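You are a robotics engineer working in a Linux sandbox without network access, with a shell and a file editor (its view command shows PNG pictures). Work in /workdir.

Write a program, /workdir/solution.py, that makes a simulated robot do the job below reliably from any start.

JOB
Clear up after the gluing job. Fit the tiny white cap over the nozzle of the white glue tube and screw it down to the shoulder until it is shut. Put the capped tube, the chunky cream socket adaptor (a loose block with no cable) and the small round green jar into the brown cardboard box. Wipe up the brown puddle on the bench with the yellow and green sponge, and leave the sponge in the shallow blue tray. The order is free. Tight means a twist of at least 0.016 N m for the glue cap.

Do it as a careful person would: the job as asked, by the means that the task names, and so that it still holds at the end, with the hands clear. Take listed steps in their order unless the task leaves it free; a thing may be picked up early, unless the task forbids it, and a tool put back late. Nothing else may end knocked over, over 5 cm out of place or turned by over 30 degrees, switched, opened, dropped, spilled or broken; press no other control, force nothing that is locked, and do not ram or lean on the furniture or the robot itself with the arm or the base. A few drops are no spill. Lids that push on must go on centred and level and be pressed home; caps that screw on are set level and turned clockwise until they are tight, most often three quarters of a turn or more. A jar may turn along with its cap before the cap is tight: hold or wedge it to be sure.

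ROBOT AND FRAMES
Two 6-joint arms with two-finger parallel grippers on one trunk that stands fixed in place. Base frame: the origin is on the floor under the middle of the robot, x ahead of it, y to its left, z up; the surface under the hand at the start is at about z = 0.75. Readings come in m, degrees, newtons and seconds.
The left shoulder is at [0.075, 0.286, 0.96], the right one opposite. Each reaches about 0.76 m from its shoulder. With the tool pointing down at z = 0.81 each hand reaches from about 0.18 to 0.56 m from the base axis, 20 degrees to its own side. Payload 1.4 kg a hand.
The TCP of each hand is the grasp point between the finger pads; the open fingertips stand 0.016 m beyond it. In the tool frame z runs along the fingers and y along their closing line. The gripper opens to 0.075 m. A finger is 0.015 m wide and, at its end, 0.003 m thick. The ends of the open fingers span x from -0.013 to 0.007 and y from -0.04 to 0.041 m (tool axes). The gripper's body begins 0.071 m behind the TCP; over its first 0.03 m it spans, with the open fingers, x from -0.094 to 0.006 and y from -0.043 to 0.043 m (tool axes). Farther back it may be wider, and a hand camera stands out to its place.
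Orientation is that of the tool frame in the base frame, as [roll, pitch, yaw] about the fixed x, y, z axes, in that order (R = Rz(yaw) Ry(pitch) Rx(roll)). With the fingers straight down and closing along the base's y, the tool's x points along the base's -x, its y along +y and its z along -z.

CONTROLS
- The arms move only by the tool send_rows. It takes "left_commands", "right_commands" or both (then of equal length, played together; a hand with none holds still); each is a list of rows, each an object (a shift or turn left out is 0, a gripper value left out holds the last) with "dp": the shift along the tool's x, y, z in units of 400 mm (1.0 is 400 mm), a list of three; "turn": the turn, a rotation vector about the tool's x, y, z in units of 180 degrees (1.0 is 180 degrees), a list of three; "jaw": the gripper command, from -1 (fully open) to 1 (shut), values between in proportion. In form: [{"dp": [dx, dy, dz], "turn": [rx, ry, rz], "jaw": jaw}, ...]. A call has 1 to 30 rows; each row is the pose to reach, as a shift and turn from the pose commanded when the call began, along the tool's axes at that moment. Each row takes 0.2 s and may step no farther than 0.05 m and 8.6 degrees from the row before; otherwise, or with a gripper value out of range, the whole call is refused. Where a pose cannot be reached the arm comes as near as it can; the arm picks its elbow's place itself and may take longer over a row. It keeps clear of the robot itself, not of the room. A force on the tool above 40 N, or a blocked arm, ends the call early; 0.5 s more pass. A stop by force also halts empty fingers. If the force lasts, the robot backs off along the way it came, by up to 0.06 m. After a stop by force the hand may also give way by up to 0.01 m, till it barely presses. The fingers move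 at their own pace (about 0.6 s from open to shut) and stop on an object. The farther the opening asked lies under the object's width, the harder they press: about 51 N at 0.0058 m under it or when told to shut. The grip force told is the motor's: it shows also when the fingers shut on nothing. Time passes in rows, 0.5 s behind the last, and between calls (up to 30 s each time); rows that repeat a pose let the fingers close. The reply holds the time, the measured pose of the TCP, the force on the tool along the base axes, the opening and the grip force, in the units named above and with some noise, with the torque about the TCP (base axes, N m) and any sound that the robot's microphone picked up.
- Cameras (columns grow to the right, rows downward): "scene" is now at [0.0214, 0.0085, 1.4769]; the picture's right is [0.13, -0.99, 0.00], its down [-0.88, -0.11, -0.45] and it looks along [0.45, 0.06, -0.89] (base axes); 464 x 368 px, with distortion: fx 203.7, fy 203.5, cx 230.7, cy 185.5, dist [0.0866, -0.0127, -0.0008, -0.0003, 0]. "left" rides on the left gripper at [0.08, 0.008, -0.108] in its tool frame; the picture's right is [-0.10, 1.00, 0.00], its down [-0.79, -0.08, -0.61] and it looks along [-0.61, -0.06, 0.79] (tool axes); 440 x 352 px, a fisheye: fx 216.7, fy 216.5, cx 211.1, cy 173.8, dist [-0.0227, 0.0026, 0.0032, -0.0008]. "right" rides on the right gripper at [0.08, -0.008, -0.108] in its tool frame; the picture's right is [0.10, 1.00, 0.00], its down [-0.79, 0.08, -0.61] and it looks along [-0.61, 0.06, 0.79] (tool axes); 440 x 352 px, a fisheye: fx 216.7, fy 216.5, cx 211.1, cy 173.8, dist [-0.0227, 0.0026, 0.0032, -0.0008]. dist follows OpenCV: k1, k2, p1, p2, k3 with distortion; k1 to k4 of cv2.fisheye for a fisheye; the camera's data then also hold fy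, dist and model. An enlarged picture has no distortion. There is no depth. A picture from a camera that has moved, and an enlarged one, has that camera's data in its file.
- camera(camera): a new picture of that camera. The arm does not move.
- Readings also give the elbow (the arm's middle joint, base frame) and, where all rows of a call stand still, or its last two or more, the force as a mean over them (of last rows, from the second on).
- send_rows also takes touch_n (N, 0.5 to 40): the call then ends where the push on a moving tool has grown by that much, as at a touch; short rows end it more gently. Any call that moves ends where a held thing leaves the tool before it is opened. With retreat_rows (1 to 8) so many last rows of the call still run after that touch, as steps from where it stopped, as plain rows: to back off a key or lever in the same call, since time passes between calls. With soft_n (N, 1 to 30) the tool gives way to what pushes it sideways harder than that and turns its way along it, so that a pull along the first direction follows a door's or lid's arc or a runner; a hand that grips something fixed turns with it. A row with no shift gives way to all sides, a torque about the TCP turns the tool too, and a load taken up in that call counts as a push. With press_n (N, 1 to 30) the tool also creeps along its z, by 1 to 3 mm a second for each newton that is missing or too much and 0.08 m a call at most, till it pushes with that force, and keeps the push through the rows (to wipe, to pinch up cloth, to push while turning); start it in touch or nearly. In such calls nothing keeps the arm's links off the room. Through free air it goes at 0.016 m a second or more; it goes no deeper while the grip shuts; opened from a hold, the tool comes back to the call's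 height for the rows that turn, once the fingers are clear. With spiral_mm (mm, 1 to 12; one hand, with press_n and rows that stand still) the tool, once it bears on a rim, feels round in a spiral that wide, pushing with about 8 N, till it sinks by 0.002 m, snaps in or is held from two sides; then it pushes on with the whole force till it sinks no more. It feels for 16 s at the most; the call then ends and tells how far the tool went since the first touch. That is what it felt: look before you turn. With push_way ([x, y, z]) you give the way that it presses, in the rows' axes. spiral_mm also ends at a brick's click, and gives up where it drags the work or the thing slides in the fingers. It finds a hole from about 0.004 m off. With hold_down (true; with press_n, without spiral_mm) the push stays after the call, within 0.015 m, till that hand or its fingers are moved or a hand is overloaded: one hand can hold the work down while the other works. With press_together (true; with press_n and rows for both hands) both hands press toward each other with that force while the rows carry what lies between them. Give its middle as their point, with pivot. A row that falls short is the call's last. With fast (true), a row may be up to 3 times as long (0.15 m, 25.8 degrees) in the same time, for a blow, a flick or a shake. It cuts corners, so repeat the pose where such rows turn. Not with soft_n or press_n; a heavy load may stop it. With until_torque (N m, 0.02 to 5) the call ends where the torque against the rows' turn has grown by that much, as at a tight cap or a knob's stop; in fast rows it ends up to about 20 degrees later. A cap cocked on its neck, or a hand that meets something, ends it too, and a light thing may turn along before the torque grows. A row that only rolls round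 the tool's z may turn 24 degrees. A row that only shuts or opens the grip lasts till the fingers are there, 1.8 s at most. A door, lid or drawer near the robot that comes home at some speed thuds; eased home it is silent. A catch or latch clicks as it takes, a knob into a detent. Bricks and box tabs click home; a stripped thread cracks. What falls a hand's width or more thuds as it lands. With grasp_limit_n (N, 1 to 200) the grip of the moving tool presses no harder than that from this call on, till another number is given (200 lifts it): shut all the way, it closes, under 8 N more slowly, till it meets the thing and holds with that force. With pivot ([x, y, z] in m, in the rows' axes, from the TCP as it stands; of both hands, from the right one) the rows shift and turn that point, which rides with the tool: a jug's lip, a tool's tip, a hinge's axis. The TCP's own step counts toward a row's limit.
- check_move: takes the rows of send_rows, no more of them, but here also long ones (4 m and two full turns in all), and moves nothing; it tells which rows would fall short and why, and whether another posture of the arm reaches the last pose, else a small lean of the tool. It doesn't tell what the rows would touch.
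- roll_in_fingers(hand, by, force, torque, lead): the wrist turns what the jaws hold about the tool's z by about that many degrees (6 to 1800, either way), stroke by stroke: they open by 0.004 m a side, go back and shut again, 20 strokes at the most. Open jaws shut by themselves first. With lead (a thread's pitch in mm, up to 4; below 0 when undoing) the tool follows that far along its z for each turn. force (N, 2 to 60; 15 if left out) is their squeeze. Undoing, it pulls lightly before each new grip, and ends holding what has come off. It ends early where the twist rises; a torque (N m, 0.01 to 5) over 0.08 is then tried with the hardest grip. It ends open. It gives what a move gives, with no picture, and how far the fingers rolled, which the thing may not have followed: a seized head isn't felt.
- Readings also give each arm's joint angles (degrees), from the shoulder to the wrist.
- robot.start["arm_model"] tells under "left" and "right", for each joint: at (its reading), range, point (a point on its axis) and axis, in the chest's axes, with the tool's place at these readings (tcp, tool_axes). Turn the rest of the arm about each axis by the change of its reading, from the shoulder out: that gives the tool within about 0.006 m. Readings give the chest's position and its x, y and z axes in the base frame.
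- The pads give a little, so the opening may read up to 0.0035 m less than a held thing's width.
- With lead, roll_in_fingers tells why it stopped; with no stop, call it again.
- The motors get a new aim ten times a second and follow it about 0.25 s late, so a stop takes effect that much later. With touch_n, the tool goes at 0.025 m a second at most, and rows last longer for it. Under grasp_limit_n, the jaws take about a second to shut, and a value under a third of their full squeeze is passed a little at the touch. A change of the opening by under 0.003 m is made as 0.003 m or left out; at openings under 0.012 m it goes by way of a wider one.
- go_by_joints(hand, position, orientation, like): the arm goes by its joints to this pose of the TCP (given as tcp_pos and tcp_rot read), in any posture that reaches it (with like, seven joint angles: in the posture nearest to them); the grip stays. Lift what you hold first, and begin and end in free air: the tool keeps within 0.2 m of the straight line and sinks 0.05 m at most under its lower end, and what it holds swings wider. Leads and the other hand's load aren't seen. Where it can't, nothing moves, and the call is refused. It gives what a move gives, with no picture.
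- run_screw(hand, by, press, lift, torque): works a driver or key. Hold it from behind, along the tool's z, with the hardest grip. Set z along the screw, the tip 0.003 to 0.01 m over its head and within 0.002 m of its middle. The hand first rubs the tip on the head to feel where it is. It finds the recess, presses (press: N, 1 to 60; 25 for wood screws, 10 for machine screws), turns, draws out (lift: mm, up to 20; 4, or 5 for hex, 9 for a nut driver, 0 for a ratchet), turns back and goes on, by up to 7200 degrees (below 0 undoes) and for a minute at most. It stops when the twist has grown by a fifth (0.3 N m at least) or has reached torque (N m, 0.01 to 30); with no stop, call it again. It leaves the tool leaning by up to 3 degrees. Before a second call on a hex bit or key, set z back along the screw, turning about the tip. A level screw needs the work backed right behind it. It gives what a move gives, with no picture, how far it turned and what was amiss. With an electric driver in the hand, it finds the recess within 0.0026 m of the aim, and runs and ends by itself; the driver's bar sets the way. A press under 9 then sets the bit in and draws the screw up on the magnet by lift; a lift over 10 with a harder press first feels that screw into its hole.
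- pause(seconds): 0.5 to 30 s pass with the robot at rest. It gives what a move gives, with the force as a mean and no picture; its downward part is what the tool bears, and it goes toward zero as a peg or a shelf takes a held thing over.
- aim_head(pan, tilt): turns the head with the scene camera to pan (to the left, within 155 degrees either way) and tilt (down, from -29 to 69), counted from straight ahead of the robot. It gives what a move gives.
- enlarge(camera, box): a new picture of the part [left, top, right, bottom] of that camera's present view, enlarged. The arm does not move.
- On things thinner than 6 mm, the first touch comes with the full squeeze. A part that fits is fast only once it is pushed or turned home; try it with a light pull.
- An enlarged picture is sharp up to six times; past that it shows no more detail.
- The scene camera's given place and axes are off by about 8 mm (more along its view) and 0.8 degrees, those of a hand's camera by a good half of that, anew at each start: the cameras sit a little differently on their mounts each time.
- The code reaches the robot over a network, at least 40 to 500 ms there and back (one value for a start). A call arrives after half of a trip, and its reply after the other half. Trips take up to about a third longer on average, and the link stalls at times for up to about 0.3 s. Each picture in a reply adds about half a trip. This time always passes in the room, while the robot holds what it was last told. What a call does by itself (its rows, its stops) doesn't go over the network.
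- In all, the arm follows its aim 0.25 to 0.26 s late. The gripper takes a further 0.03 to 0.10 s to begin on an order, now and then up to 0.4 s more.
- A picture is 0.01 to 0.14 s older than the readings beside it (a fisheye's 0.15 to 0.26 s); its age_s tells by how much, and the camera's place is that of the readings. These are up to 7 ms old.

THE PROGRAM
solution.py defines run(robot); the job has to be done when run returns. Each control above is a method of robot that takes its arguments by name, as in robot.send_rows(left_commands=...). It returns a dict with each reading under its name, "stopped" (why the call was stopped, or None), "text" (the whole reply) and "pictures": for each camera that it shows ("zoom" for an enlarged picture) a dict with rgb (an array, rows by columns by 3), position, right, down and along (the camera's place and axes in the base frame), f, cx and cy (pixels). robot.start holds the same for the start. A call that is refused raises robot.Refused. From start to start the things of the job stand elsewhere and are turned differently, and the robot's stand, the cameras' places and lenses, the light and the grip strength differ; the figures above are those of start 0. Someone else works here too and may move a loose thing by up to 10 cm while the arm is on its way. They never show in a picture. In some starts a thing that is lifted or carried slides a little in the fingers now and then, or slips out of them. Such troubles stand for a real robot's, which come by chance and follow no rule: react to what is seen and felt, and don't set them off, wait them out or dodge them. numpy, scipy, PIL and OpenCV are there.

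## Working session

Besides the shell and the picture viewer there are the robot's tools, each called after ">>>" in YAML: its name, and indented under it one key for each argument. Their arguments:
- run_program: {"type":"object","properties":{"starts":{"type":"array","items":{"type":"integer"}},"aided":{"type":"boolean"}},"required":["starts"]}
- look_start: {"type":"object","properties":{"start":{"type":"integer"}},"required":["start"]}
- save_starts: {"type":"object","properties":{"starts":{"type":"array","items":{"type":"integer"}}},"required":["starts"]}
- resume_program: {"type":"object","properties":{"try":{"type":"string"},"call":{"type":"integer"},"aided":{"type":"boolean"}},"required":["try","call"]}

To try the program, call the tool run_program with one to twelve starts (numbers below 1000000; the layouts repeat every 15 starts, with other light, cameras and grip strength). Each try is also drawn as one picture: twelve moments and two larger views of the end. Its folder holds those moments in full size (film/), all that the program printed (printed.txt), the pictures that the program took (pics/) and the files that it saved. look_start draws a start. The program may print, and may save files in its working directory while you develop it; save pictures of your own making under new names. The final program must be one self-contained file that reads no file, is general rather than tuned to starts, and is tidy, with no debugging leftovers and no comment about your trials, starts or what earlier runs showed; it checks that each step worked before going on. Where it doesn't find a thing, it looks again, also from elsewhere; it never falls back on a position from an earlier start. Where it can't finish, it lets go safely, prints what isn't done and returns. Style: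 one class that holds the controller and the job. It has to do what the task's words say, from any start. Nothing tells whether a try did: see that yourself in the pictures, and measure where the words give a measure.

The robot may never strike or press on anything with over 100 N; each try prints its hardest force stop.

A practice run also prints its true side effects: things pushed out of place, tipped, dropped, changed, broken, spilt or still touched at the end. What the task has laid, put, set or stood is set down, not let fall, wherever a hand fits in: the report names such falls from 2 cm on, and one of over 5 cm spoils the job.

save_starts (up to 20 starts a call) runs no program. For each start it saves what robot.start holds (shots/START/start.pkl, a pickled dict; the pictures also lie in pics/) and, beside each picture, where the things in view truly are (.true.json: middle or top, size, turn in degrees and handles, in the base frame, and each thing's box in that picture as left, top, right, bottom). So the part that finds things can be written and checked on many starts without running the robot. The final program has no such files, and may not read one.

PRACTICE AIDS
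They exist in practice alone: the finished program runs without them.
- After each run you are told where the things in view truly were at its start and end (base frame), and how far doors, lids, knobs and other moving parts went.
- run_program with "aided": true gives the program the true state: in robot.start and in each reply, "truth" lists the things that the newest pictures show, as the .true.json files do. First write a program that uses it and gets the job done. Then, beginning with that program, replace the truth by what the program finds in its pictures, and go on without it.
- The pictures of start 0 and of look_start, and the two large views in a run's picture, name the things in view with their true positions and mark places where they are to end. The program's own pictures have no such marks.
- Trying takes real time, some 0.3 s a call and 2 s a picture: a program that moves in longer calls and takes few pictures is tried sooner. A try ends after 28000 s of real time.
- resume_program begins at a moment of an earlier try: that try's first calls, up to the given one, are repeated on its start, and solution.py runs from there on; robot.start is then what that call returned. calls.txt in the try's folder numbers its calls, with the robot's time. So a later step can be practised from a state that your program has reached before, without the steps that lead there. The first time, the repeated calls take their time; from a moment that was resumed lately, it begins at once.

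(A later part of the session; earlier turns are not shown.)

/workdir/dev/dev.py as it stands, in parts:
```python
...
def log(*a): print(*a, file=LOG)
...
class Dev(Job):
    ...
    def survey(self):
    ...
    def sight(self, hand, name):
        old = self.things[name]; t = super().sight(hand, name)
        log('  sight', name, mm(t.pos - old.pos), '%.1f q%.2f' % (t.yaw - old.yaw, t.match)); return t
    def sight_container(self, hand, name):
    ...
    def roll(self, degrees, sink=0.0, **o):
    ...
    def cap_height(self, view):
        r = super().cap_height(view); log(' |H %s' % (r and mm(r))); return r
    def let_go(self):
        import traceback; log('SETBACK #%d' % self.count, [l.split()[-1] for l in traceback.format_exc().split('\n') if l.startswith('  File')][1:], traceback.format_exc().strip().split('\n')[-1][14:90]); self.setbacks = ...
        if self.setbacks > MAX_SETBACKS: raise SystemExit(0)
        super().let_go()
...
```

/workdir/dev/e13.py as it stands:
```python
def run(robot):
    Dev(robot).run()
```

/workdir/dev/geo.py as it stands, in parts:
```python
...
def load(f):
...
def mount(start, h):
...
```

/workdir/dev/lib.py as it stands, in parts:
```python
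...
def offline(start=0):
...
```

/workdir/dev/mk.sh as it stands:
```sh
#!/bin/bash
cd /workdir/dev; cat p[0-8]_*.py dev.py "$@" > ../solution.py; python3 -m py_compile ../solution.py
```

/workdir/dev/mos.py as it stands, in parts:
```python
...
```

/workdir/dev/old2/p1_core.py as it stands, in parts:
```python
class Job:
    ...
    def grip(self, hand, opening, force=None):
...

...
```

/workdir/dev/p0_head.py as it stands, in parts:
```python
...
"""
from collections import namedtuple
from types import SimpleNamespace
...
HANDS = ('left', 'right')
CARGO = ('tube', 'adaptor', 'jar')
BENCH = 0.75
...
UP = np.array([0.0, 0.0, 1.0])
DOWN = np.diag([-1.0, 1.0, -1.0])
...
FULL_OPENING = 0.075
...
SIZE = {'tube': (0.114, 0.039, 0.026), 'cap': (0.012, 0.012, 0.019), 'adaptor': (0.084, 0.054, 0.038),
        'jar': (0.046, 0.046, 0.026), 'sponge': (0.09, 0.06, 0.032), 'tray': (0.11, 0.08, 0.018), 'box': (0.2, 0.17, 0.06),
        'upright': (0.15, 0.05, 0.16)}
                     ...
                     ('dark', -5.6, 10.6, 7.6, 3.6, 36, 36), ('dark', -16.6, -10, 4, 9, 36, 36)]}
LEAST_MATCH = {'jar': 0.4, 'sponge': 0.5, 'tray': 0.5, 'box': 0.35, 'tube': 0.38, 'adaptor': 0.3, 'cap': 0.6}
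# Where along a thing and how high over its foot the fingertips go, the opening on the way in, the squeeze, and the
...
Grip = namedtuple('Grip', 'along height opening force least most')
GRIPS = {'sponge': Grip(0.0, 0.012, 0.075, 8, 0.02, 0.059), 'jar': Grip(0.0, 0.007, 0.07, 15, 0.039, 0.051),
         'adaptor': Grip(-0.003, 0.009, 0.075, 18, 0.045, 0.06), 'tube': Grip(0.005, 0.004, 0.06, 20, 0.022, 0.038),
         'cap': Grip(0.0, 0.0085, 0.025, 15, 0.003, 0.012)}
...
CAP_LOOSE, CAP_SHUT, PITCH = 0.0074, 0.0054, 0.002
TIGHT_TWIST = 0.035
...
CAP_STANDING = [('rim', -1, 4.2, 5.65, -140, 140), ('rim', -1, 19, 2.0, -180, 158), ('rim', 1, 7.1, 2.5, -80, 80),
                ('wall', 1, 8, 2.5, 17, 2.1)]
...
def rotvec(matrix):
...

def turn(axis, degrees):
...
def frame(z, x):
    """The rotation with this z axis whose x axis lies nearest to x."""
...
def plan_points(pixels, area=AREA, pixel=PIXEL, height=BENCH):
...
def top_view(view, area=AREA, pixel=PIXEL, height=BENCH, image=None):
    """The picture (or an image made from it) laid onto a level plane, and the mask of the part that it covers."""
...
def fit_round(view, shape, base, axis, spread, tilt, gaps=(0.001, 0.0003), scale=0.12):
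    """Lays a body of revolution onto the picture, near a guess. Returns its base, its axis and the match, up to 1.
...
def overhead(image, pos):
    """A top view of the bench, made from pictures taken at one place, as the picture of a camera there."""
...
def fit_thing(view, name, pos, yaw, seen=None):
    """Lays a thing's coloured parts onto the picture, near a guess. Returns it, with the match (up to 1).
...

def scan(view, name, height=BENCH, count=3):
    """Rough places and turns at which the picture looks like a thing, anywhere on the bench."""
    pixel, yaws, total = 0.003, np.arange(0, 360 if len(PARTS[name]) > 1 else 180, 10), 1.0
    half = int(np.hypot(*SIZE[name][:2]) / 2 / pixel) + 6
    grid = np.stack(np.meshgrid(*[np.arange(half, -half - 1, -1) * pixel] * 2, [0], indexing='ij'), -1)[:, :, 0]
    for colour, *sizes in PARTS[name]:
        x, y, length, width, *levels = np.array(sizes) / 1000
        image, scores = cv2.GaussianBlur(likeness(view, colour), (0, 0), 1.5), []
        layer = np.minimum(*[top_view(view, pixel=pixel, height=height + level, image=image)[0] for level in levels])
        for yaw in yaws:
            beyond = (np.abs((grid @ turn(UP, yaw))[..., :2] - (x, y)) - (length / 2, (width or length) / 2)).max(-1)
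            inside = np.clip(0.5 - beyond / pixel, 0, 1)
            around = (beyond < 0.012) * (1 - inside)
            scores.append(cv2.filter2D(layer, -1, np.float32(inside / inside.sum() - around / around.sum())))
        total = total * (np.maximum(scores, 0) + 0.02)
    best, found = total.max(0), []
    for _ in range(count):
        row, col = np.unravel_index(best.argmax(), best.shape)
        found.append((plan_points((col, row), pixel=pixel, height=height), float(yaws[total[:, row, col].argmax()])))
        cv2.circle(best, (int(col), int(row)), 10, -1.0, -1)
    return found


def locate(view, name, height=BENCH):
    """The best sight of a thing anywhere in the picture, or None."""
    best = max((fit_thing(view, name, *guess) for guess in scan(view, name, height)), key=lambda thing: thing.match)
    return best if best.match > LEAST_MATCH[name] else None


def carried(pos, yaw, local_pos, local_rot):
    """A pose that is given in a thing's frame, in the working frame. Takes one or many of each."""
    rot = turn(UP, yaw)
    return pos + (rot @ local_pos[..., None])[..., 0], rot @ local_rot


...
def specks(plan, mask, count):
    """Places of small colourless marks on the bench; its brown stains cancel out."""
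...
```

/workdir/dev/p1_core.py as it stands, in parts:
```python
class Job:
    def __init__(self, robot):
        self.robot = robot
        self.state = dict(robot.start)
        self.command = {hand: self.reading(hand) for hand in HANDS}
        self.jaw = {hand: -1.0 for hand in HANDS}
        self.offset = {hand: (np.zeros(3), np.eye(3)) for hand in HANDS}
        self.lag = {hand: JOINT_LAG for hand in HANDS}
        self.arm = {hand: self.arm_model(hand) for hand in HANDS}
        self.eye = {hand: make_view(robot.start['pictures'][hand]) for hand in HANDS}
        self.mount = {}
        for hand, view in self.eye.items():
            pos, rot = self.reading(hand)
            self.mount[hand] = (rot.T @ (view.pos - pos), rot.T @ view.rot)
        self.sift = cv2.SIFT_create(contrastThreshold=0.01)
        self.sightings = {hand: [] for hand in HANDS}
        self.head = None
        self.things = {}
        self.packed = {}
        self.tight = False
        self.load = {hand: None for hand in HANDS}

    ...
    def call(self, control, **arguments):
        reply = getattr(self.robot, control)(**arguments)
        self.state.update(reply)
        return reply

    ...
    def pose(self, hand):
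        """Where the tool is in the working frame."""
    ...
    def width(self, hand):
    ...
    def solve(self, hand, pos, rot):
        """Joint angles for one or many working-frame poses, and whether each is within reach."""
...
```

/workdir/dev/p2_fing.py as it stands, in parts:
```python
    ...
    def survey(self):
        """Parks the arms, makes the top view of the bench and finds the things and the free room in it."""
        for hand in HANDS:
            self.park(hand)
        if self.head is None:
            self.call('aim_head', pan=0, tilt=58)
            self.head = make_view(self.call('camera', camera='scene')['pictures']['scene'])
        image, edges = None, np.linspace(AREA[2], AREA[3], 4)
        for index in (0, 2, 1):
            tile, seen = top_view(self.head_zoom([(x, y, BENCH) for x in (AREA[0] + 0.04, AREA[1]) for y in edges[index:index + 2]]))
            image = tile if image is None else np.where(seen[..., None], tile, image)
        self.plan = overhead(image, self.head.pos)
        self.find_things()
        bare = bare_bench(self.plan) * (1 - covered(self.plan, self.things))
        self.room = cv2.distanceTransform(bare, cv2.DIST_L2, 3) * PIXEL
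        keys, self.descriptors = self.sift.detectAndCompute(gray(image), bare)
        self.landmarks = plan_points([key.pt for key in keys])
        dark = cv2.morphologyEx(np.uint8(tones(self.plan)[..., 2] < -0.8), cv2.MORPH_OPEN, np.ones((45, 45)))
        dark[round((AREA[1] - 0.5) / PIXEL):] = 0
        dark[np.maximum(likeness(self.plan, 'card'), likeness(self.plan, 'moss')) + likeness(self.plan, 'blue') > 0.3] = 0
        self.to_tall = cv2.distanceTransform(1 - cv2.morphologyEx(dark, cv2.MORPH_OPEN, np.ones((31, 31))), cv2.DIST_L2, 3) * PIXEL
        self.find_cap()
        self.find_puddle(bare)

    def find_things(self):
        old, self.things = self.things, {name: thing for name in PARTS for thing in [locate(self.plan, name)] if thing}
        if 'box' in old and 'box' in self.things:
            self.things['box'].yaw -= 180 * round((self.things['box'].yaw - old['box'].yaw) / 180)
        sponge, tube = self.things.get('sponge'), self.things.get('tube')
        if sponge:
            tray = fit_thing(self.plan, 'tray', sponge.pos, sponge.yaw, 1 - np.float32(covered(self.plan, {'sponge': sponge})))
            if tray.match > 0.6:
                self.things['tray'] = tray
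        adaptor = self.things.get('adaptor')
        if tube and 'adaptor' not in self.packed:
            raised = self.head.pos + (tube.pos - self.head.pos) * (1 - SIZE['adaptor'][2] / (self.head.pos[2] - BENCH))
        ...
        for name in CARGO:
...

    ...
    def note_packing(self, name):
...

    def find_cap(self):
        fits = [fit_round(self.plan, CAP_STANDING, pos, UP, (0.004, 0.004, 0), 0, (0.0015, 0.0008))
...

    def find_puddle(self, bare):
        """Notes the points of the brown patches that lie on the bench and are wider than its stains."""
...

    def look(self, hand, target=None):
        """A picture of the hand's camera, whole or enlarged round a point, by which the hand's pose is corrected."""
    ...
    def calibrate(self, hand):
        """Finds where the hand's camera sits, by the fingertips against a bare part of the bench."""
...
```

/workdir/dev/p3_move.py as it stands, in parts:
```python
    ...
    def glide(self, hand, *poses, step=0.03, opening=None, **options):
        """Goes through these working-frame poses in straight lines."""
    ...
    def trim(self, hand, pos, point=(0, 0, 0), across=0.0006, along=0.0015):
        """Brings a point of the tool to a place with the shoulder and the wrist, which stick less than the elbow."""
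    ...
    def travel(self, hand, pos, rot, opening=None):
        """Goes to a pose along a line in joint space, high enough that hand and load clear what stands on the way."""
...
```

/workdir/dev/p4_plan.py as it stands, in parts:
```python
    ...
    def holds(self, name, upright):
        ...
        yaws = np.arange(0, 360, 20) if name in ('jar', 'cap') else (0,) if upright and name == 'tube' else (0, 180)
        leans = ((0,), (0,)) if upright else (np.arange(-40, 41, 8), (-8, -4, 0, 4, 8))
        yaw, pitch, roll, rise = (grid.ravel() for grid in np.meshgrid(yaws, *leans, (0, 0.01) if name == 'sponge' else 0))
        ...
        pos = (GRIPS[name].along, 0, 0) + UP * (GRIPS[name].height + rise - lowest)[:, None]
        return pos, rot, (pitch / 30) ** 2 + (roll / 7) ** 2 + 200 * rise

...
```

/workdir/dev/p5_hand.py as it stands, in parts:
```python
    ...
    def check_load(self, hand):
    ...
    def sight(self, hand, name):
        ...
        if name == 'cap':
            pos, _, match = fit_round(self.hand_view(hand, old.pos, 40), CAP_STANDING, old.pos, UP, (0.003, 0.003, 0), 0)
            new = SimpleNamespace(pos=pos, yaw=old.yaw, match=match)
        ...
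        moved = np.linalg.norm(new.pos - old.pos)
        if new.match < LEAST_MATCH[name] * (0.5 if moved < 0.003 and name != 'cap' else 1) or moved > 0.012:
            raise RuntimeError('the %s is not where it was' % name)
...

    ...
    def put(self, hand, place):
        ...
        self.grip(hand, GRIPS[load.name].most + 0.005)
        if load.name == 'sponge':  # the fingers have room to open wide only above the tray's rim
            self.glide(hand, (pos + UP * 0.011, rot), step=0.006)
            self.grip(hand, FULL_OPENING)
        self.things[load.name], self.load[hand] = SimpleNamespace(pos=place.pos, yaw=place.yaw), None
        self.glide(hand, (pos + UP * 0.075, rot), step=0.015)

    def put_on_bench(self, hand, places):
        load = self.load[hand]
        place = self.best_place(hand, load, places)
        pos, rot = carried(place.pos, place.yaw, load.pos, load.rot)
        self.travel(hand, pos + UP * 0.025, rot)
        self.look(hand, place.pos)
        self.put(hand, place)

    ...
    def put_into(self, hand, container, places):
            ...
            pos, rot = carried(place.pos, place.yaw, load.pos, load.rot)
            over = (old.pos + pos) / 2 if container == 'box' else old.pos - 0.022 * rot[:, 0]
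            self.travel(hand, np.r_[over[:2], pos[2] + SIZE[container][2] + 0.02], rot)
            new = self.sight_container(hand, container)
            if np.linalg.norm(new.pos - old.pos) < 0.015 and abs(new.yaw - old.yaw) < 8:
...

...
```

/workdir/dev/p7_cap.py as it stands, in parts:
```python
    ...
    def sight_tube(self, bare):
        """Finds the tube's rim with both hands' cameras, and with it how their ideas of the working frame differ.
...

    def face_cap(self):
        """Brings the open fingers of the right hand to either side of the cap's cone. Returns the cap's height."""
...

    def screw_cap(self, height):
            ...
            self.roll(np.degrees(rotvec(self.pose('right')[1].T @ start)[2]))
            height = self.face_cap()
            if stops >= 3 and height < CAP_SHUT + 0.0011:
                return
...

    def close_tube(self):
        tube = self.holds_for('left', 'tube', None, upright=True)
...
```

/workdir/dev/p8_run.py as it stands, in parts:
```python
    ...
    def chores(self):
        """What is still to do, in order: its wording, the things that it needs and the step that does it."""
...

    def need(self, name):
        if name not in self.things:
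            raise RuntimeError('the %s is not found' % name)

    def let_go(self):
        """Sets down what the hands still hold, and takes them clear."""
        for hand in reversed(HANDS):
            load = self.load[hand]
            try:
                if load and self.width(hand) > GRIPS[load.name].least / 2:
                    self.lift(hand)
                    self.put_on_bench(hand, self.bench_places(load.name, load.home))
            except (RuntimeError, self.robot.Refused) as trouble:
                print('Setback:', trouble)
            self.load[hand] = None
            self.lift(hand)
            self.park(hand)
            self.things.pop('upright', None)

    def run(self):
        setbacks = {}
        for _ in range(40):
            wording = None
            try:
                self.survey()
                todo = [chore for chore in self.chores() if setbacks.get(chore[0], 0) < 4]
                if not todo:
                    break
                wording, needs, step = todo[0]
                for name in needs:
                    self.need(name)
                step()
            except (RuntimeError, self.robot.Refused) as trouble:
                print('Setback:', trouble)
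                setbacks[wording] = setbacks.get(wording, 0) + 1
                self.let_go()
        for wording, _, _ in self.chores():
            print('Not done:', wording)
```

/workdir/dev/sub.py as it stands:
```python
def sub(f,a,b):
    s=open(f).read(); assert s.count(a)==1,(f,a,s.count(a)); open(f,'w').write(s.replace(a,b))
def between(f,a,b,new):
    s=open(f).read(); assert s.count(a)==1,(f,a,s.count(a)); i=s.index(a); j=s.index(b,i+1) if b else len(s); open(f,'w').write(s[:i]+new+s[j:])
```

View /tmp/a.png

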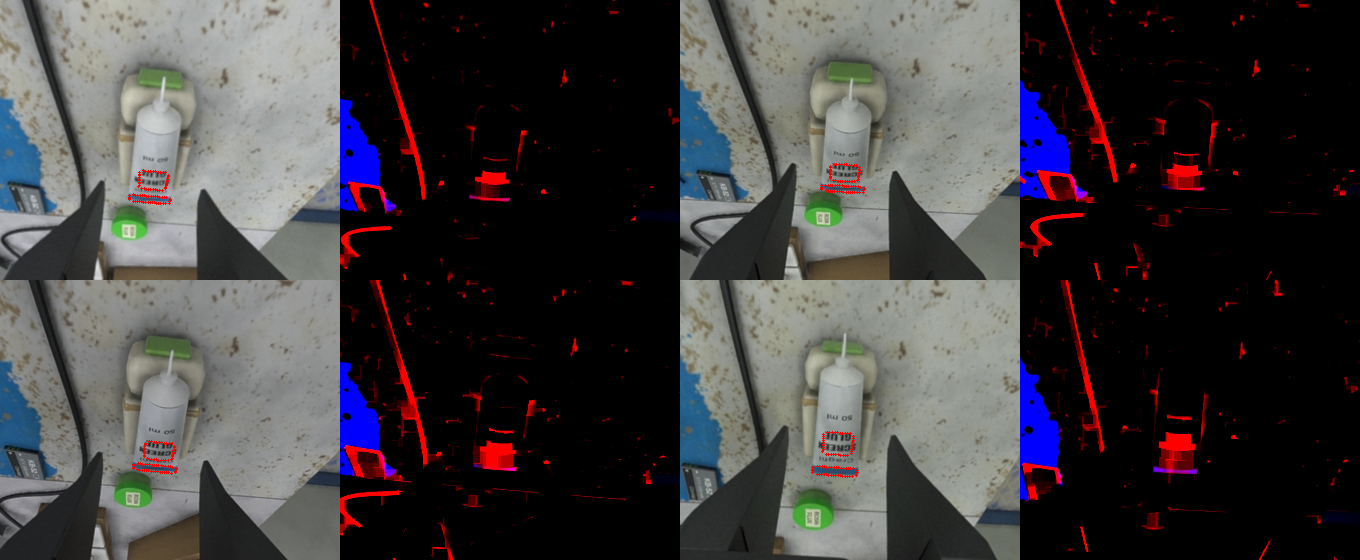

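```bash
cd /workdir/dev; cp -r /workdir/dev /tmp/dev_033 2>/dev/null; cat > /tmp/ed.py <<'E'
from sub import *
# settle
sub('p1_core.py',"""        self.head = None
""","""        self.head = None
        self.stirred = False
""")
sub('p1_core.py',"""        reply = getattr(self.robot, control)(**arguments)
        self.state.update(reply)
""","""        if self.stirred and arguments.get('camera') in HANDS:  # a hand's pictures are older than its readings
            self.robot.pause(seconds=0.5)
        reply = getattr(self.robot, control)(**arguments)
        self.state.update(reply)
        self.stirred = control in ('send_rows', 'go_by_joints')
""")
# thresholds, forces
sub('p0_head.py',"'tray': 0.5, 'box': 0.35, 'tube': 0.38, 'adaptor': 0.3, 'cap': 0.6}","'tray': 0.45, 'box': 0.35, 'tube': 0.36, 'adaptor': 0.3, 'cap': 0.55}")
sub('p0_head.py',"Grip(0.0, 0.007, 0.07, 15,","Grip(0.0, 0.007, 0.07, 25,")
sub('p0_head.py',"Grip(-0.003, 0.009, 0.075, 18,","Grip(-0.003, 0.009, 0.075, 35,")
between('p0_head.py','def locate(','def carried(','''def locate(view, name, old=None):
    """The best sight of a thing anywhere in the picture, its old place included, or None."""
    guesses = scan(view, name) + ([(np.r_[old.pos[:2], BENCH], old.yaw)] if old else [])
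    if name == 'box':
        guesses.append((guesses[0][0], guesses[0][1] + 90))
    best = max((fit_thing(view, name, *guess) for guess in guesses), key=lambda thing: thing.match)
    return best if best.match > LEAST_MATCH[name] else None


''')
sub('p0_head.py','def scan(view, name, height=BENCH, count=3):','def scan(view, name):')
sub('p0_head.py','height=height + level, image','height=BENCH + level, image')
sub('p0_head.py',"""    best, found = total.max(0), []
    for _ in range(count):
        row, col = np.unravel_index(best.argmax(), best.shape)
        found.append((plan_points((col, row), pixel=pixel, height=height),""","""    best, found = total.max(0), []
    for _ in range(3):
        row, col = np.unravel_index(best.argmax(), best.shape)
        found.append((plan_points((col, row), pixel=pixel),""")
sub('p2_fing.py',"for thing in [locate(self.plan, name)] if thing}","for thing in [locate(self.plan, name, old.get(name))] if thing}")
sub('p2_fing.py',"old, self.things = self.things, {name","old = self.things\n        self.things = {name")
sub('p2_fing.py',"if tray.match > 0.6:","if tray.match > max(LEAST_MATCH['tray'], getattr(self.things.get('tray'), 'match', 0)):")
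between('p2_fing.py','    def find_cap(','    def find_puddle(','''    def find_cap(self, plan, mask):
        fits = [fit_round(plan, CAP_STANDING, pos, UP, (0.004, 0.004, 0), 0, (0.0015, 0.0008))
                for pos in specks(plan, mask, 14)]
        pos, _, match = max(fits, key=lambda fit: fit[2])
        if match > 0.7:
            self.things['cap'] = SimpleNamespace(pos=pos, yaw=0.0, match=match)

''')
sub('p2_fing.py',"        self.find_cap()\n","        if not self.tight:\n            self.find_cap(self.plan, self.room > 0.006)\n")
sub('p5_hand.py',"CAP_STANDING, old.pos, UP, (0.003, 0.003, 0), 0)","CAP_STANDING, old.pos, UP, (0.003, 0.003, 0), 0,\n                                      scale=0.06)")
sub('p5_hand.py',"(0.5 if moved < 0.003 and","(0.35 if moved < 0.003 and")
sub('p4_plan.py',"np.arange(-40, 41, 8)","np.arange(-32, 33, 8)")
sub('p4_plan.py',"(pitch / 30) ** 2","(pitch / 20) ** 2")
# sponge release
sub('p5_hand.py',"""        if load.name == 'sponge':  # the fingers have room to open wide only above the tray's rim
            self.glide(hand, (pos + UP * 0.011, rot), step=0.006)
            self.grip(hand, FULL_OPENING)
        self.things[load.name], self.load[hand] = SimpleNamespace(pos=place.pos, yaw=place.yaw), None
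        self.glide(hand, (pos + UP * 0.075, rot), step=0.015)
""","""        self.things[load.name], self.load[hand] = SimpleNamespace(pos=place.pos, yaw=place.yaw), None
        pos, rot = self.pose(hand)
        for rise in (0.013, 0.022) if load.name == 'sponge' else ():  # the fingers can open wide only above the tray's rim
            self.glide(hand, (pos + UP * rise, rot), step=0.006)
            self.grip(hand, FULL_OPENING)
            if self.width(hand) > FULL_OPENING - 0.002:
                break
            self.grip(hand, GRIPS['sponge'].most + 0.005)
        self.glide(hand, (pos + UP * 0.075, rot), step=0.015)
""")
sub('p5_hand.py',"""            over = (old.pos + pos) / 2 if container == 'box' else old.pos - 0.022 * rot[:, 0]
            self.travel(hand, np.r_[over[:2], pos[2] + SIZE[container][2] + 0.02], rot)
""","""            over, height = old.pos - 0.022 * rot[:, 0], pos[2] + SIZE[container][2] + 0.02
            if container == 'box':  # only an upright hand sees enough of its rim
                over, height, rot = (old.pos + pos) / 2, height + 0.04 * np.hypot(*rot[:2, 2]), frame(-UP, rot[:, 0])
            self.travel(hand, np.r_[over[:2], height], rot)
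""")
# cap height may be unseen
between('p7_cap.py','    def face_cap(','    def close_tube(','''    def face_cap(self, height):
        """Brings the open right fingers to either side of the cap's cone. Returns the cap's height, seen or as given."""
        for _ in range(4):
            _, below, rim, _ = self.sight_tube(False)
            height, (pos, rot) = self.cap_height(below) or height, self.pose('right')
            point = self.cap[0] + UP * min(height, CAP_LOOSE)
            far = np.linalg.norm(pos + rot @ point - rim) > 0.003
            if far:
                self.glide('right', (rim - rot @ point, rot), step=0.01)
            self.trim('right', rim, point, along=0.001)
            if not far:
                break
        return height

    def screw_cap(self, height):
        """Turns the cap, stroke by stroke, until it is down and the twist has stopped it three times there."""
        start, stops = self.pose('right')[1] @ turn(UP, -25), 0
        to_go = (height - CAP_SHUT) / PITCH * 360
        for stroke in range(16):
            self.grip('right', 0, 20 if to_go > -120 else 40)
            if self.width('right') < GRIPS['cap'].least:
                raise RuntimeError('the cap is not on the nozzle')
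            before = self.pose('right')[1]
            stopped = self.roll(75 if stroke else 50, 0.0005, until_torque=TIGHT_TWIST * (1 if to_go < 120 else 2))
            turned = np.degrees(rotvec(before.T @ self.pose('right')[1])[2])
            to_go -= turned
            stops = stops + 1 if stopped and to_go < 60 else max(stops - 1, 0)
            self.check_load('left')
            self.grip('right', 0.02)
            self.roll(np.degrees(rotvec(self.pose('right')[1].T @ start)[2]))
            height = self.face_cap(max(height - PITCH * turned / 360, CAP_SHUT))
            if stops >= 3 and height < CAP_SHUT + 0.0011:
                return
        raise RuntimeError('the cap does not get tight')

''')
sub('p7_cap.py',"            self.face_cap()\n        self.screw_cap","            height = self.face_cap(height)\n        self.screw_cap")
between('p8_run.py','    def need(','    def let_go(','''    def need(self, name):
        """Makes sure that a thing's place is known. If the head has not seen it, the free hands look for it."""
        for hand, side in (('right', -0.14), ('right', -0.38), ('left', 0.1), ('left', 0.34)):
            if name not in self.things and not self.load[hand]:
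                self.seek(hand, name, np.array([0.43, side, BENCH]))
        if name not in self.things:
            raise RuntimeError('the %s is not found' % name)

    def seek(self, hand, name, spot):
        """Looks for a thing from above a spot on the bench."""
        if not self.sightings[hand]:
            self.calibrate(hand)
        self.travel(hand, spot + (0.02, 0, 0.19), DOWN @ turn((0, 1, 0), -20), FULL_OPENING)
        view = self.look(hand, spot)
        image, seen = top_view(view)
        if name == 'cap':
            self.find_cap(overhead(image, view.pos), cv2.erode(np.uint8(seen), np.ones((41, 41))) * (self.room > 0.006))
        elif thing := locate(view, name):
            self.things[name] = thing
            if name in CARGO:
                self.note_packing(name)

''')
between('p8_run.py','    def run(',None,'''    def run(self):
        attempts = Counter()
        while attempts[None] < 3:
            wording = None
            try:
                self.survey()
                todo = [chore for chore in self.chores() if attempts[chore[0]] < 7]
                if not todo:
                    break
                wording, needs, step = todo[0]
                attempts[wording] += 1
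                for name in needs:
                    self.need(name)
                if wording in [chore[0] for chore in self.chores()]:
                    step()
            except (RuntimeError, self.robot.Refused) as trouble:
                print('Setback:', trouble)
                attempts[None] += wording is None
                self.let_go()
        for wording, _, _ in self.chores():
            print('Not done:', wording)
''')
sub('p0_head.py','from collections import namedtuple','from collections import Counter, namedtuple')
sub('dev.py',"    def let_go(self):","    def seek(self, hand, name, spot):\n        super().seek(hand, name, spot); log('SEEK', hand[0], name, name in self.things)\n    def let_go(self):")
E
PYTHONPATH=$PYTHONPATH:. python3 /tmp/ed.py && ./mk.sh e13.py; python3 --version; cat > /tmp/t.py <<'E'
from lib import *
j=offline()
for a in (-20,0,20):
    R=DOWN@turn((0,1,0),a); print(a,R[:,2].round(2),(R@j.mount['right'][1])[:,2].round(2), (R@j.mount['right'][0]).round(3),[j.solve(h,np.array([0.45,s,0.94]),R)[1] for h,s in (('right', -0.14), ('right', -0.38), ('left', 0.1), ('left', 0.34))])
E
PYTHONPATH=$PYTHONPATH:. python3 /tmp/t.py
```

```text
Python 3.13.15
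-20 [ 0.34  0.   -0.94] [ 0.84  0.06 -0.53] [-0.111 -0.008  0.074] [np.True_, np.True_, np.True_, np.True_]
0 [ 0.  0. -1.] [ 0.61  0.06 -0.79] [-0.08  -0.008  0.107] [np.True_, np.True_, np.False_, np.True_]
20 [-0.34  0.   -0.94] [ 0.3   0.06 -0.95] [-0.038 -0.008  0.128] [np.False_, np.False_, np.False_, np.False_]
```

```bash
cd /workdir/dev; cat > /tmp/ed.py <<'E'
from sub import *
sub('p8_run.py',"self.travel(hand, spot + (0.02, 0, 0.19), DOWN @ turn((0, 1, 0), -20), FULL_OPENING)","self.travel(hand, spot + UP * 0.17, frame(-UP, (0, spot[1], 0)), FULL_OPENING)")
sub('p8_run.py',"(('right', -0.14), ('right', -0.38), ('left', 0.1), ('left', 0.34))","(('right', -0.12), ('right', -0.36), ('left', 0.12), ('left', 0.36))")
sub('p8_run.py',"np.array([0.43, side, BENCH])","np.array([0.44, side, BENCH])")
E
PYTHONPATH=$PYTHONPATH:. python3 /tmp/ed.py && ./mk.sh e13.py; cat > /tmp/t.py <<'E'
from lib import *
j=offline()
print([(j.solve(h,np.array([0.44,s,0.92]),frame(-UP,(0,s,0)))[1],np.degrees(j.solve(h,np.array([0.44,s,0.92]),frame(-UP,(0,s,0)))[0]).round()) for h,s in (('right', -0.12), ('right', -0.36), ('left', 0.12), ('left', 0.36))])
E
PYTHONPATH=$PYTHONPATH:. python3 /tmp/t.py
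```

```text
[(np.True_, array([ 31.,  40.,  65.,  76.,  90., -59.])), (np.True_, array([ -2.,  25.,  88.,  67.,  90., -92.])), (np.True_, array([ 30.,  40.,  65.,  76.,  90., -60.])), (np.True_, array([ -2.,  25.,  88.,  67.,  90., -92.]))]
```

>>> run_program:
  starts: [5,6,8,10,11,13,14,9]
  aided: true

```text
start 5: the program ran to its end; ended at 674 s after 390 calls; force stops 0; side effects: none; picture: runs/034_start5/film.png
truly, at the start (base frame, m): screen glue tube middle [0.5, -0.058, 0.796], turned 89.0 degrees; box for repaired phones middle [0.391, 0.372, 0.78], turned 174.0 degrees; cream socket adaptor middle [0.5, -0.064, 0.769], turned 90.0 degrees; flux jar middle [0.52, 0.07, 0.762], turned 90.0 degrees; sponge middle [0.353, -0.268, 0.766]; parts tray top [0.476, -0.4, 0.751], turned -28.0 degrees; green flux lid middle [0.52, 0.07, 0.771], turned 90.0 degrees; parts tray middle [0.476, -0.4, 0.759], turned -26.0 degrees; yellow screwdriver middle [0.613, -0.178, 0.756], turned 87.0 degrees; hot air heat knob middle [0.569, -0.402, 0.808], turned to -0.0 degrees (shut -120.0, open 120.0); hot air station plug middle [0.61, 0.2, 0.783], turned 90.0 degrees; red screwdriver middle [0.636, -0.188, 0.756], turned 98.0 degrees; hot air station flex middle [0.613, -0.032, 0.757]
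truly, at the end (base frame, m): screen glue tube middle [0.437, 0.381, 0.761], turned 82.0 degrees; box for repaired phones middle [0.391, 0.372, 0.78], turned 174.0 degrees; cream socket adaptor middle [0.349, 0.358, 0.772], turned 85.0 degrees; flux jar middle [0.351, 0.43, 0.765], turned -81.0 degrees; sponge middle [0.477, -0.399, 0.768]; parts tray top [0.476, -0.4, 0.751], turned -28.0 degrees; green flux lid middle [0.351, 0.43, 0.774], turned -81.0 degrees; glue cap middle [0.429, 0.32, 0.769], turned -4.0 degrees; parts tray middle [0.476, -0.4, 0.759], turned -26.0 degrees; hot air heat knob middle [0.569, -0.402, 0.808], turned to -0.0 degrees (shut -120.0, open 120.0); soldering station plug middle [0.61, 0.491, 0.783], turned 90.0 degrees; black phone charger middle [0.61, 0.394, 0.792], turned 90.0 degrees
truly, parts that move: hot air heat knob turns from -120 (shut) to 120 (open) degrees: -0 at the start, -0 to -0 on the way, -0 at the end; hot air switch turns from 12 (shut) to -12 (open) degrees: 12 at the start, 12 to 12 on the way, 12 at the end; iron heat knob turns from -120 (shut) to 120 (open) degrees: 0 at the start, 0 to 0 on the way, 0 at the end
Setback: the cap is not where it was
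Setback: something is in the way under the adaptor
Setback: something is in the way under the adaptor

start 6: the program ran to its end; ended at 718 s after 495 calls; force stops 0; side effects: none; picture: runs/034_start6/film.png
truly, at the start (base frame, m): screen glue tube middle [0.5, -0.059, 0.796], turned 89.0 degrees; box for repaired phones middle [0.424, 0.316, 0.78], turned -52.0 degrees; cream socket adaptor middle [0.5, -0.064, 0.769], turned 90.0 degrees; flux jar middle [0.52, 0.07, 0.762], turned 90.0 degrees; sponge middle [0.408, -0.378, 0.766]; parts tray top [0.506, -0.236, 0.751], turned -173.0 degrees; green flux lid middle [0.52, 0.07, 0.771], turned 90.0 degrees; parts tray middle [0.506, -0.236, 0.759], turned -171.0 degrees; hot air heat knob middle [0.569, -0.402, 0.808], turned to -0.0 degrees (shut -120.0, open 120.0); yellow screwdriver middle [0.613, -0.178, 0.756], turned 87.0 degrees; hot air station plug middle [0.61, 0.2, 0.783], turned 90.0 degrees; hot air station flex middle [0.613, -0.032, 0.757]; red screwdriver middle [0.636, -0.188, 0.756], turned 98.0 degrees; grey phone battery middle [0.645, 0.05, 0.753], turned 172.0 degrees
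truly, at the end (base frame, m): screen glue tube middle [0.437, 0.282, 0.761], turned -142.0 degrees; box for repaired phones middle [0.424, 0.316, 0.78], turned -51.0 degrees; cream socket adaptor middle [0.371, 0.327, 0.772], turned -143.0 degrees; flux jar middle [0.373, 0.074, 0.762], turned -172.0 degrees; sponge middle [0.502, -0.235, 0.768]; parts tray top [0.506, -0.236, 0.751], turned -173.0 degrees; hot air heat knob middle [0.569, -0.402, 0.808], turned to -0.0 degrees (shut -120.0, open 120.0)
truly, parts that move: hot air heat knob turns from -120 (shut) to 120 (open) degrees: -0 at the start, -0 to -0 on the way, -0 at the end; hot air switch turns from 12 (shut) to -12 (open) degrees: 12 at the start, 12 to 12 on the way, 12 at the end
Not done: put the jar into the box

start 8: the program ran to its end; ended at 646 s after 407 calls; force stops 0; side effects: none; picture: runs/034_start8/film.png
truly, at the start (base frame, m): screen glue tube middle [0.5, -0.109, 0.796], turned 89.0 degrees; box for repaired phones middle [0.413, 0.293, 0.78], turned -27.0 degrees; cream socket adaptor middle [0.5, -0.114, 0.769], turned 90.0 degrees; flux jar middle [0.52, 0.02, 0.762], turned 90.0 degrees; sponge middle [0.379, -0.367, 0.766]; parts tray top [0.479, -0.441, 0.751], turned -102.0 degrees; green flux lid middle [0.52, 0.02, 0.771], turned 90.0 degrees; parts tray middle [0.479, -0.441, 0.759], turned -100.0 degrees; hot air heat knob middle [0.569, -0.452, 0.808], turned to -0.0 degrees (shut -120.0, open 120.0); yellow screwdriver middle [0.613, -0.228, 0.756], turned 87.0 degrees; red screwdriver middle [0.636, -0.238, 0.756], turned 98.0 degrees; hot air station plug middle [0.61, 0.15, 0.783], turned 90.0 degrees; hot air station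 flex middle [0.613, -0.082, 0.757]; hot air station middle [0.645, -0.466, 0.817], turned -90.0 degrees
truly, at the end (base frame, m): screen glue tube middle [0.366, 0.3, 0.761], turned -118.0 degrees; box for repaired phones middle [0.413, 0.293, 0.78], turned -27.0 degrees; cream socket adaptor middle [0.429, 0.253, 0.772], turned -117.0 degrees; flux jar middle [0.45, 0.328, 0.765], turned 16.0 degrees; sponge middle [0.479, -0.438, 0.768]; parts tray top [0.479, -0.441, 0.751], turned -102.0 degrees; glue cap middle [0.395, 0.354, 0.769], turned 171.0 degrees; green flux lid middle [0.45, 0.328, 0.774], turned 16.0 degrees; parts tray middle [0.479, -0.441, 0.759], turned -100.0 degrees; hot air heat knob middle [0.569, -0.452, 0.808], turned to -0.0 degrees (shut -120.0, open 120.0); soldering station plug middle [0.61, 0.441, 0.783], turned 90.0 degrees
truly, parts that move: hot air heat knob turns from -120 (shut) to 120 (open) degrees: -0 at the start, -0 to -0 on the way, -0 at the end; hot air switch turns from 12 (shut) to -12 (open) degrees: 12 at the start, 12 to 12 on the way, 12 at the end; soldering station switch turns from 12 (shut) to -12 (open) degrees: 12 at the start, 12 to 12 on the way, 12 at the end; iron heat knob turns from -120 (shut) to 120 (open) degrees: 0 at the start, 0 to 0 on the way, 0 at the end
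Setback: the adaptor is not where it was

start 10: the program ran to its end; ended at 762 s after 517 calls; force stops 0; side effects: none; picture: runs/034_start10/film.png
truly, at the start (base frame, m): screen glue tube middle [0.5, -0.059, 0.796], turned 89.0 degrees; box for repaired phones middle [0.465, 0.361, 0.78], turned 94.0 degrees; cream socket adaptor middle [0.5, -0.064, 0.769], turned 90.0 degrees; flux jar middle [0.52, 0.07, 0.762], turned 90.0 degrees; sponge middle [0.413, -0.347, 0.766]; parts tray top [0.52, -0.29, 0.751], turned 88.0 degrees; green flux lid middle [0.52, 0.07, 0.771], turned 90.0 degrees; parts tray middle [0.52, -0.29, 0.759], turned 90.0 degrees; hot air heat knob middle [0.569, -0.402, 0.808], turned to -0.0 degrees (shut -120.0, open 120.0); hot air station plug middle [0.61, 0.2, 0.783], turned 90.0 degrees; yellow screwdriver middle [0.613, -0.178, 0.756], turned 87.0 degrees; hot air station flex middle [0.613, -0.032, 0.757]
truly, at the end (base frame, m): screen glue tube middle [0.449, 0.407, 0.761], turned -178.0 degrees; box for repaired phones middle [0.465, 0.361, 0.78], turned 94.0 degrees; cream socket adaptor middle [0.445, 0.328, 0.772], turned 4.0 degrees; flux jar middle [0.388, 0.151, 0.762], turned -103.0 degrees; sponge middle [0.52, -0.286, 0.768]; parts tray top [0.52, -0.29, 0.751], turned 88.0 degrees; glue cap middle [0.51, 0.41, 0.769], turned 110.0 degrees; hot air heat knob middle [0.569, -0.402, 0.808], turned to -0.0 degrees (shut -120.0, open 120.0); parts tray middle [0.52, -0.29, 0.759], turned 90.0 degrees; green flux lid middle [0.388, 0.151, 0.771], turned -103.0 degrees; soldering station plug middle [0.61, 0.491, 0.783], turned 90.0 degrees; black phone charger middle [0.61,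 0.394, 0.792], turned 90.0 degrees
truly, parts that move: hot air heat knob turns from -120 (shut) to 120 (open) degrees: -0 at the start, -0 to -0 on the way, -0 at the end; hot air switch turns from 12 (shut) to -12 (open) degrees: 12 at the start, 12 to 12 on the way, 12 at the end; iron heat knob turns from -120 (shut) to 120 (open) degrees: 0 at the start, 0 to 0 on the way, 0 at the end; soldering station switch turns from 12 (shut) to -12 (open) degrees: 12 at the start, 12 to 12 on the way, 12 at the end
Not done: put the jar into the box

start 11: the program ran to its end; ended at 525 s after 376 calls; force stops 0; side effects: none; picture: runs/034_start11/film.png
truly, at the start (base frame, m): screen glue tube middle [0.45, -0.059, 0.796], turned 89.0 degrees; box for repaired phones middle [0.386, 0.237, 0.78], turned -121.0 degrees; cream socket adaptor middle [0.45, -0.064, 0.769], turned 90.0 degrees; flux jar middle [0.47, 0.07, 0.762], turned 90.0 degrees; sponge middle [0.289, -0.311, 0.766]; parts tray top [0.429, -0.399, 0.751], turned 58.0 degrees; green flux lid middle [0.47, 0.07, 0.771], turned 90.0 degrees; parts tray middle [0.429, -0.399, 0.759], turned 60.0 degrees; hot air heat knob middle [0.519, -0.402, 0.808], turned to -0.0 degrees (shut -120.0, open 120.0); yellow screwdriver middle [0.563, -0.178, 0.756], turned 87.0 degrees; hot air switch middle [0.524, -0.445, 0.807], turned to 12.0 degrees (shut 12.0, open -12.0); red screwdriver middle [0.586, -0.188, 0.756], turned 98.0 degrees; hot air station middle [0.595, -0.416, 0.817], turned -90.0 degrees; hot air station flex middle [0.563, -0.032, 0.757]; hot air station plug middle [0.56, 0.2, 0.783], turned 90.0 degrees; hot air handpiece middle [0.634, -0.338, 0.795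], turned -180.0 degrees
truly, at the end (base frame, m): screen glue tube middle [0.399, 0.281, 0.761], turned 148.0 degrees; box for repaired phones middle [0.388, 0.238, 0.78], turned -120.0 degrees; cream socket adaptor middle [0.344, 0.212, 0.772], turned -121.0 degrees; flux jar middle [0.397, 0.181, 0.765], turned 163.0 degrees; sponge middle [0.428, -0.397, 0.768]; parts tray top [0.429, -0.399, 0.751], turned 58.0 degrees; parts tray middle [0.429, -0.399, 0.759], turned 60.0 degrees; hot air heat knob middle [0.519, -0.402, 0.808], turned to -0.0 degrees (shut -120.0, open 120.0); glue cap middle [0.451, 0.25, 0.769], turned 74.0 degrees; soldering station plug middle [0.56, 0.491, 0.783], turned 90.0 degrees; black phone charger middle [0.56, 0.394, 0.792], turned 90.0 degrees; green flux lid middle [0.397, 0.181, 0.774], turned 163.0 degrees; charging hub plug middle [0.56, 0.297, 0.783], turned 90.0 degrees; hot air station middle [0.595, -0.416, 0.817], turned -90.0 degrees
truly, parts that move: hot air heat knob turns from -120 (shut) to 120 (open) degrees: -0 at the start, -0 to -0 on the way, -0 at the end; hot air switch turns from 12 (shut) to -12 (open) degrees: 12 at the start, 12 to 12 on the way, 12 at the end; soldering station switch turns from 12 (shut) to -12 (open) degrees: 12 at the start, 12 to 12 on the way, 12 at the end

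start 13: the program ran to its end; ended at 920 s after 731 calls; force stops 0; side effects: glue is still touched; picture: runs/034_start13/film.png
truly, at the start (base frame, m): screen glue tube middle [0.45, -0.058, 0.796], turned 89.0 degrees; box for repaired phones middle [0.372, 0.37, 0.78], turned -16.0 degrees; cream socket adaptor middle [0.45, -0.064, 0.769], turned 90.0 degrees; flux jar middle [0.47, 0.07, 0.762], turned 90.0 degrees; sponge middle [0.386, -0.241, 0.766]; parts tray top [0.419, -0.391, 0.751], turned -45.0 degrees; green flux lid middle [0.47, 0.07, 0.771], turned 90.0 degrees; parts tray middle [0.419, -0.391, 0.759], turned -43.0 degrees; yellow screwdriver middle [0.563, -0.178, 0.756], turned 87.0 degrees; hot air station flex middle [0.563, -0.032, 0.757]; hot air heat knob middle [0.519, -0.402, 0.808], turned to -0.0 degrees (shut -120.0, open 120.0); hot air station plug middle [0.56, 0.2, 0.783], turned 90.0 degrees; red screwdriver middle [0.586, -0.188, 0.756], turned 98.0 degrees; grey phone battery middle [0.595, 0.05, 0.753], turned 172.0 degrees; hot air switch middle [0.524, -0.445, 0.807], turned to 12.0 degrees (shut 12.0, open -12.0); charging hub plug middle [0.56, 0.297, 0.783], turned 90.0 degrees
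truly, at the end (base frame, m): screen glue tube middle [0.378, -0.132, 0.832], turned 126.0 degrees; box for repaired phones middle [0.372, 0.37, 0.78], turned -16.0 degrees; cream socket adaptor middle [0.45, -0.064, 0.769], turned 90.0 degrees; flux jar middle [0.47, 0.07, 0.762], turned 90.0 degrees; sponge middle [0.42, -0.392, 0.768]; parts tray top [0.419, -0.391, 0.751], turned -45.0 degrees; glue cap middle [0.382, -0.139, 0.893], turned 87.0 degrees; hot air heat knob middle [0.519, -0.402, 0.808], turned to -0.0 degrees (shut -120.0, open 120.0); hot air switch middle [0.524, -0.445, 0.807], turned to 12.0 degrees (shut 12.0, open -12.0); parts tray middle [0.419, -0.391, 0.759], turned -43.0 degrees; hot air station middle [0.595, -0.416, 0.817], turned -90.0 degrees; yellow screwdriver middle [0.563, -0.178, 0.756], turned 87.0 degrees; hot air station flex middle [0.563, -0.032, 0.757]; green flux lid middle [0.47, 0.07, 0.771], turned 90.0 degrees; red screwdriver middle [0.586, -0.188, 0.756], turned 98.0 degrees; hot air handpiece middle [0.634, -0.338, 0.795], turned -180.0 degrees
truly, parts that move: hot air heat knob turns from -120 (shut) to 120 (open) degrees: -0 at the start, -0 to -0 on the way, -0 at the end; hot air switch turns from 12 (shut) to -12 (open) degrees: 12 at the start, 12 to 12 on the way, 12 at the end; soldering station switch turns from 12 (shut) to -12 (open) degrees: 12 at the start, 12 to 12 on the way, 12 at the end
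Setback: the tube or its cap is not seen where it should be
Setback: the right hand stopped: stopped in row 4 (right hand): the held thing left the tool; the commanded pose is now the measured one
Setback: the cap is not found
Setback: the cap is not found
Setback: the cap is not found

start 14: the program ran to its end; ended at 593 s after 386 calls; force stops 0; side effects: none; picture: runs/034_start14/film.png
truly, at the start (base frame, m): screen glue tube middle [0.5, -0.059, 0.796], turned 89.0 degrees; box for repaired phones middle [0.4, 0.259, 0.78], turned 151.0 degrees; cream socket adaptor middle [0.5, -0.064, 0.769], turned 90.0 degrees; flux jar middle [0.52, 0.07, 0.762], turned 90.0 degrees; sponge middle [0.449, -0.264, 0.766]; parts tray top [0.473, -0.403, 0.751], turned 162.0 degrees; green flux lid middle [0.52, 0.07, 0.771], turned 90.0 degrees; parts tray middle [0.473, -0.403, 0.759], turned 164.0 degrees; hot air heat knob middle [0.569, -0.402, 0.808], turned to -0.0 degrees (shut -120.0, open 120.0); yellow screwdriver middle [0.613, -0.178, 0.756], turned 87.0 degrees; red screwdriver middle [0.636, -0.188, 0.756], turned 98.0 degrees; hot air station middle [0.645, -0.416, 0.817], turned -90.0 degrees; hot air station flex middle [0.613, -0.032, 0.757]; hot air station plug middle [0.61, 0.2, 0.783], turned 90.0 degrees; hot air handpiece middle [0.684, -0.338, 0.795], turned -180.0 degrees; grey phone battery middle [0.645, 0.05, 0.753], turned 172.0 degrees
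truly, at the end (base frame, m): screen glue tube middle [0.353, 0.269, 0.761], turned -120.0 degrees; box for repaired phones middle [0.4, 0.259, 0.78], turned 151.0 degrees; cream socket adaptor middle [0.443, 0.263, 0.772], turned 151.0 degrees; flux jar middle [0.421, 0.206, 0.765], turned -120.0 degrees; sponge middle [0.477, -0.406, 0.768]; parts tray top [0.475, -0.404, 0.751], turned 162.0 degrees; glue cap middle [0.382, 0.323, 0.769], turned 167.0 degrees; parts tray middle [0.475, -0.404, 0.759], turned 164.0 degrees; green flux lid middle [0.421, 0.206, 0.774], turned -120.0 degrees; hot air heat knob middle [0.569, -0.402, 0.808], turned to 0.0 degrees (shut -120.0, open 120.0); soldering station plug middle [0.61, 0.491, 0.783], turned 90.0 degrees; black phone charger middle [0.61, 0.394, 0.792], turned 90.0 degrees
truly, parts that move: hot air heat knob turns from -120 (shut) to 120 (open) degrees: -0 at the start, -0 to -0 on the way, 0 at the end; hot air switch turns from 12 (shut) to -12 (open) degrees: 12 at the start, 12 to 12 on the way, 12 at the end

start 9: the program ran to its end; ended at 879 s after 516 calls; force stops 0; side effects: none; picture: runs/034_start9/film.png
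truly, at the start (base frame, m): screen glue tube middle [0.55, -0.059, 0.796], turned 89.0 degrees; box for repaired phones middle [0.496, 0.306, 0.78], turned -8.0 degrees; cream socket adaptor middle [0.55, -0.064, 0.769], turned 90.0 degrees; flux jar middle [0.57, 0.07, 0.762], turned 90.0 degrees; sponge middle [0.455, -0.369, 0.766]; parts tray top [0.57, -0.29, 0.751], turned 88.0 degrees; parts tray middle [0.57, -0.29, 0.759], turned 90.0 degrees; green flux lid middle [0.57, 0.07, 0.771], turned 90.0 degrees; hot air heat knob middle [0.619, -0.402, 0.808], turned to -0.0 degrees (shut -120.0, open 120.0); yellow screwdriver middle [0.663, -0.178, 0.756], turned 87.0 degrees; red screwdriver middle [0.686, -0.188, 0.756], turned 98.0 degrees
truly, at the end (base frame, m): screen glue tube middle [0.545, 0.31, 0.761], turned 82.0 degrees; box for repaired phones middle [0.496, 0.306, 0.78], turned -8.0 degrees; cream socket adaptor middle [0.454, 0.287, 0.772], turned -98.0 degrees; flux jar middle [0.467, 0.357, 0.765], turned 134.0 degrees; sponge middle [0.57, -0.286, 0.768]; parts tray top [0.57, -0.29, 0.751], turned 88.0 degrees; green flux lid middle [0.467, 0.357, 0.774], turned 134.0 degrees; hot air heat knob middle [0.619, -0.402, 0.808], turned to -0.0 degrees (shut -120.0, open 120.0); glue cap middle [0.536, 0.249, 0.769], turned -6.0 degrees
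truly, parts that move: hot air heat knob turns from -120 (shut) to 120 (open) degrees: -0 at the start, -0 to -0 on the way, -0 at the end; hot air switch turns from 12 (shut) to -12 (open) degrees: 12 at the start, 12 to 12 on the way, 12 at the end; iron heat knob turns from -120 (shut) to 120 (open) degrees: 0 at the start, 0 to 0 on the way, 0 at the end
Setback: the cap is not where it was
Setback: the cap is not where it was
Setback: the cap is not where it was
```

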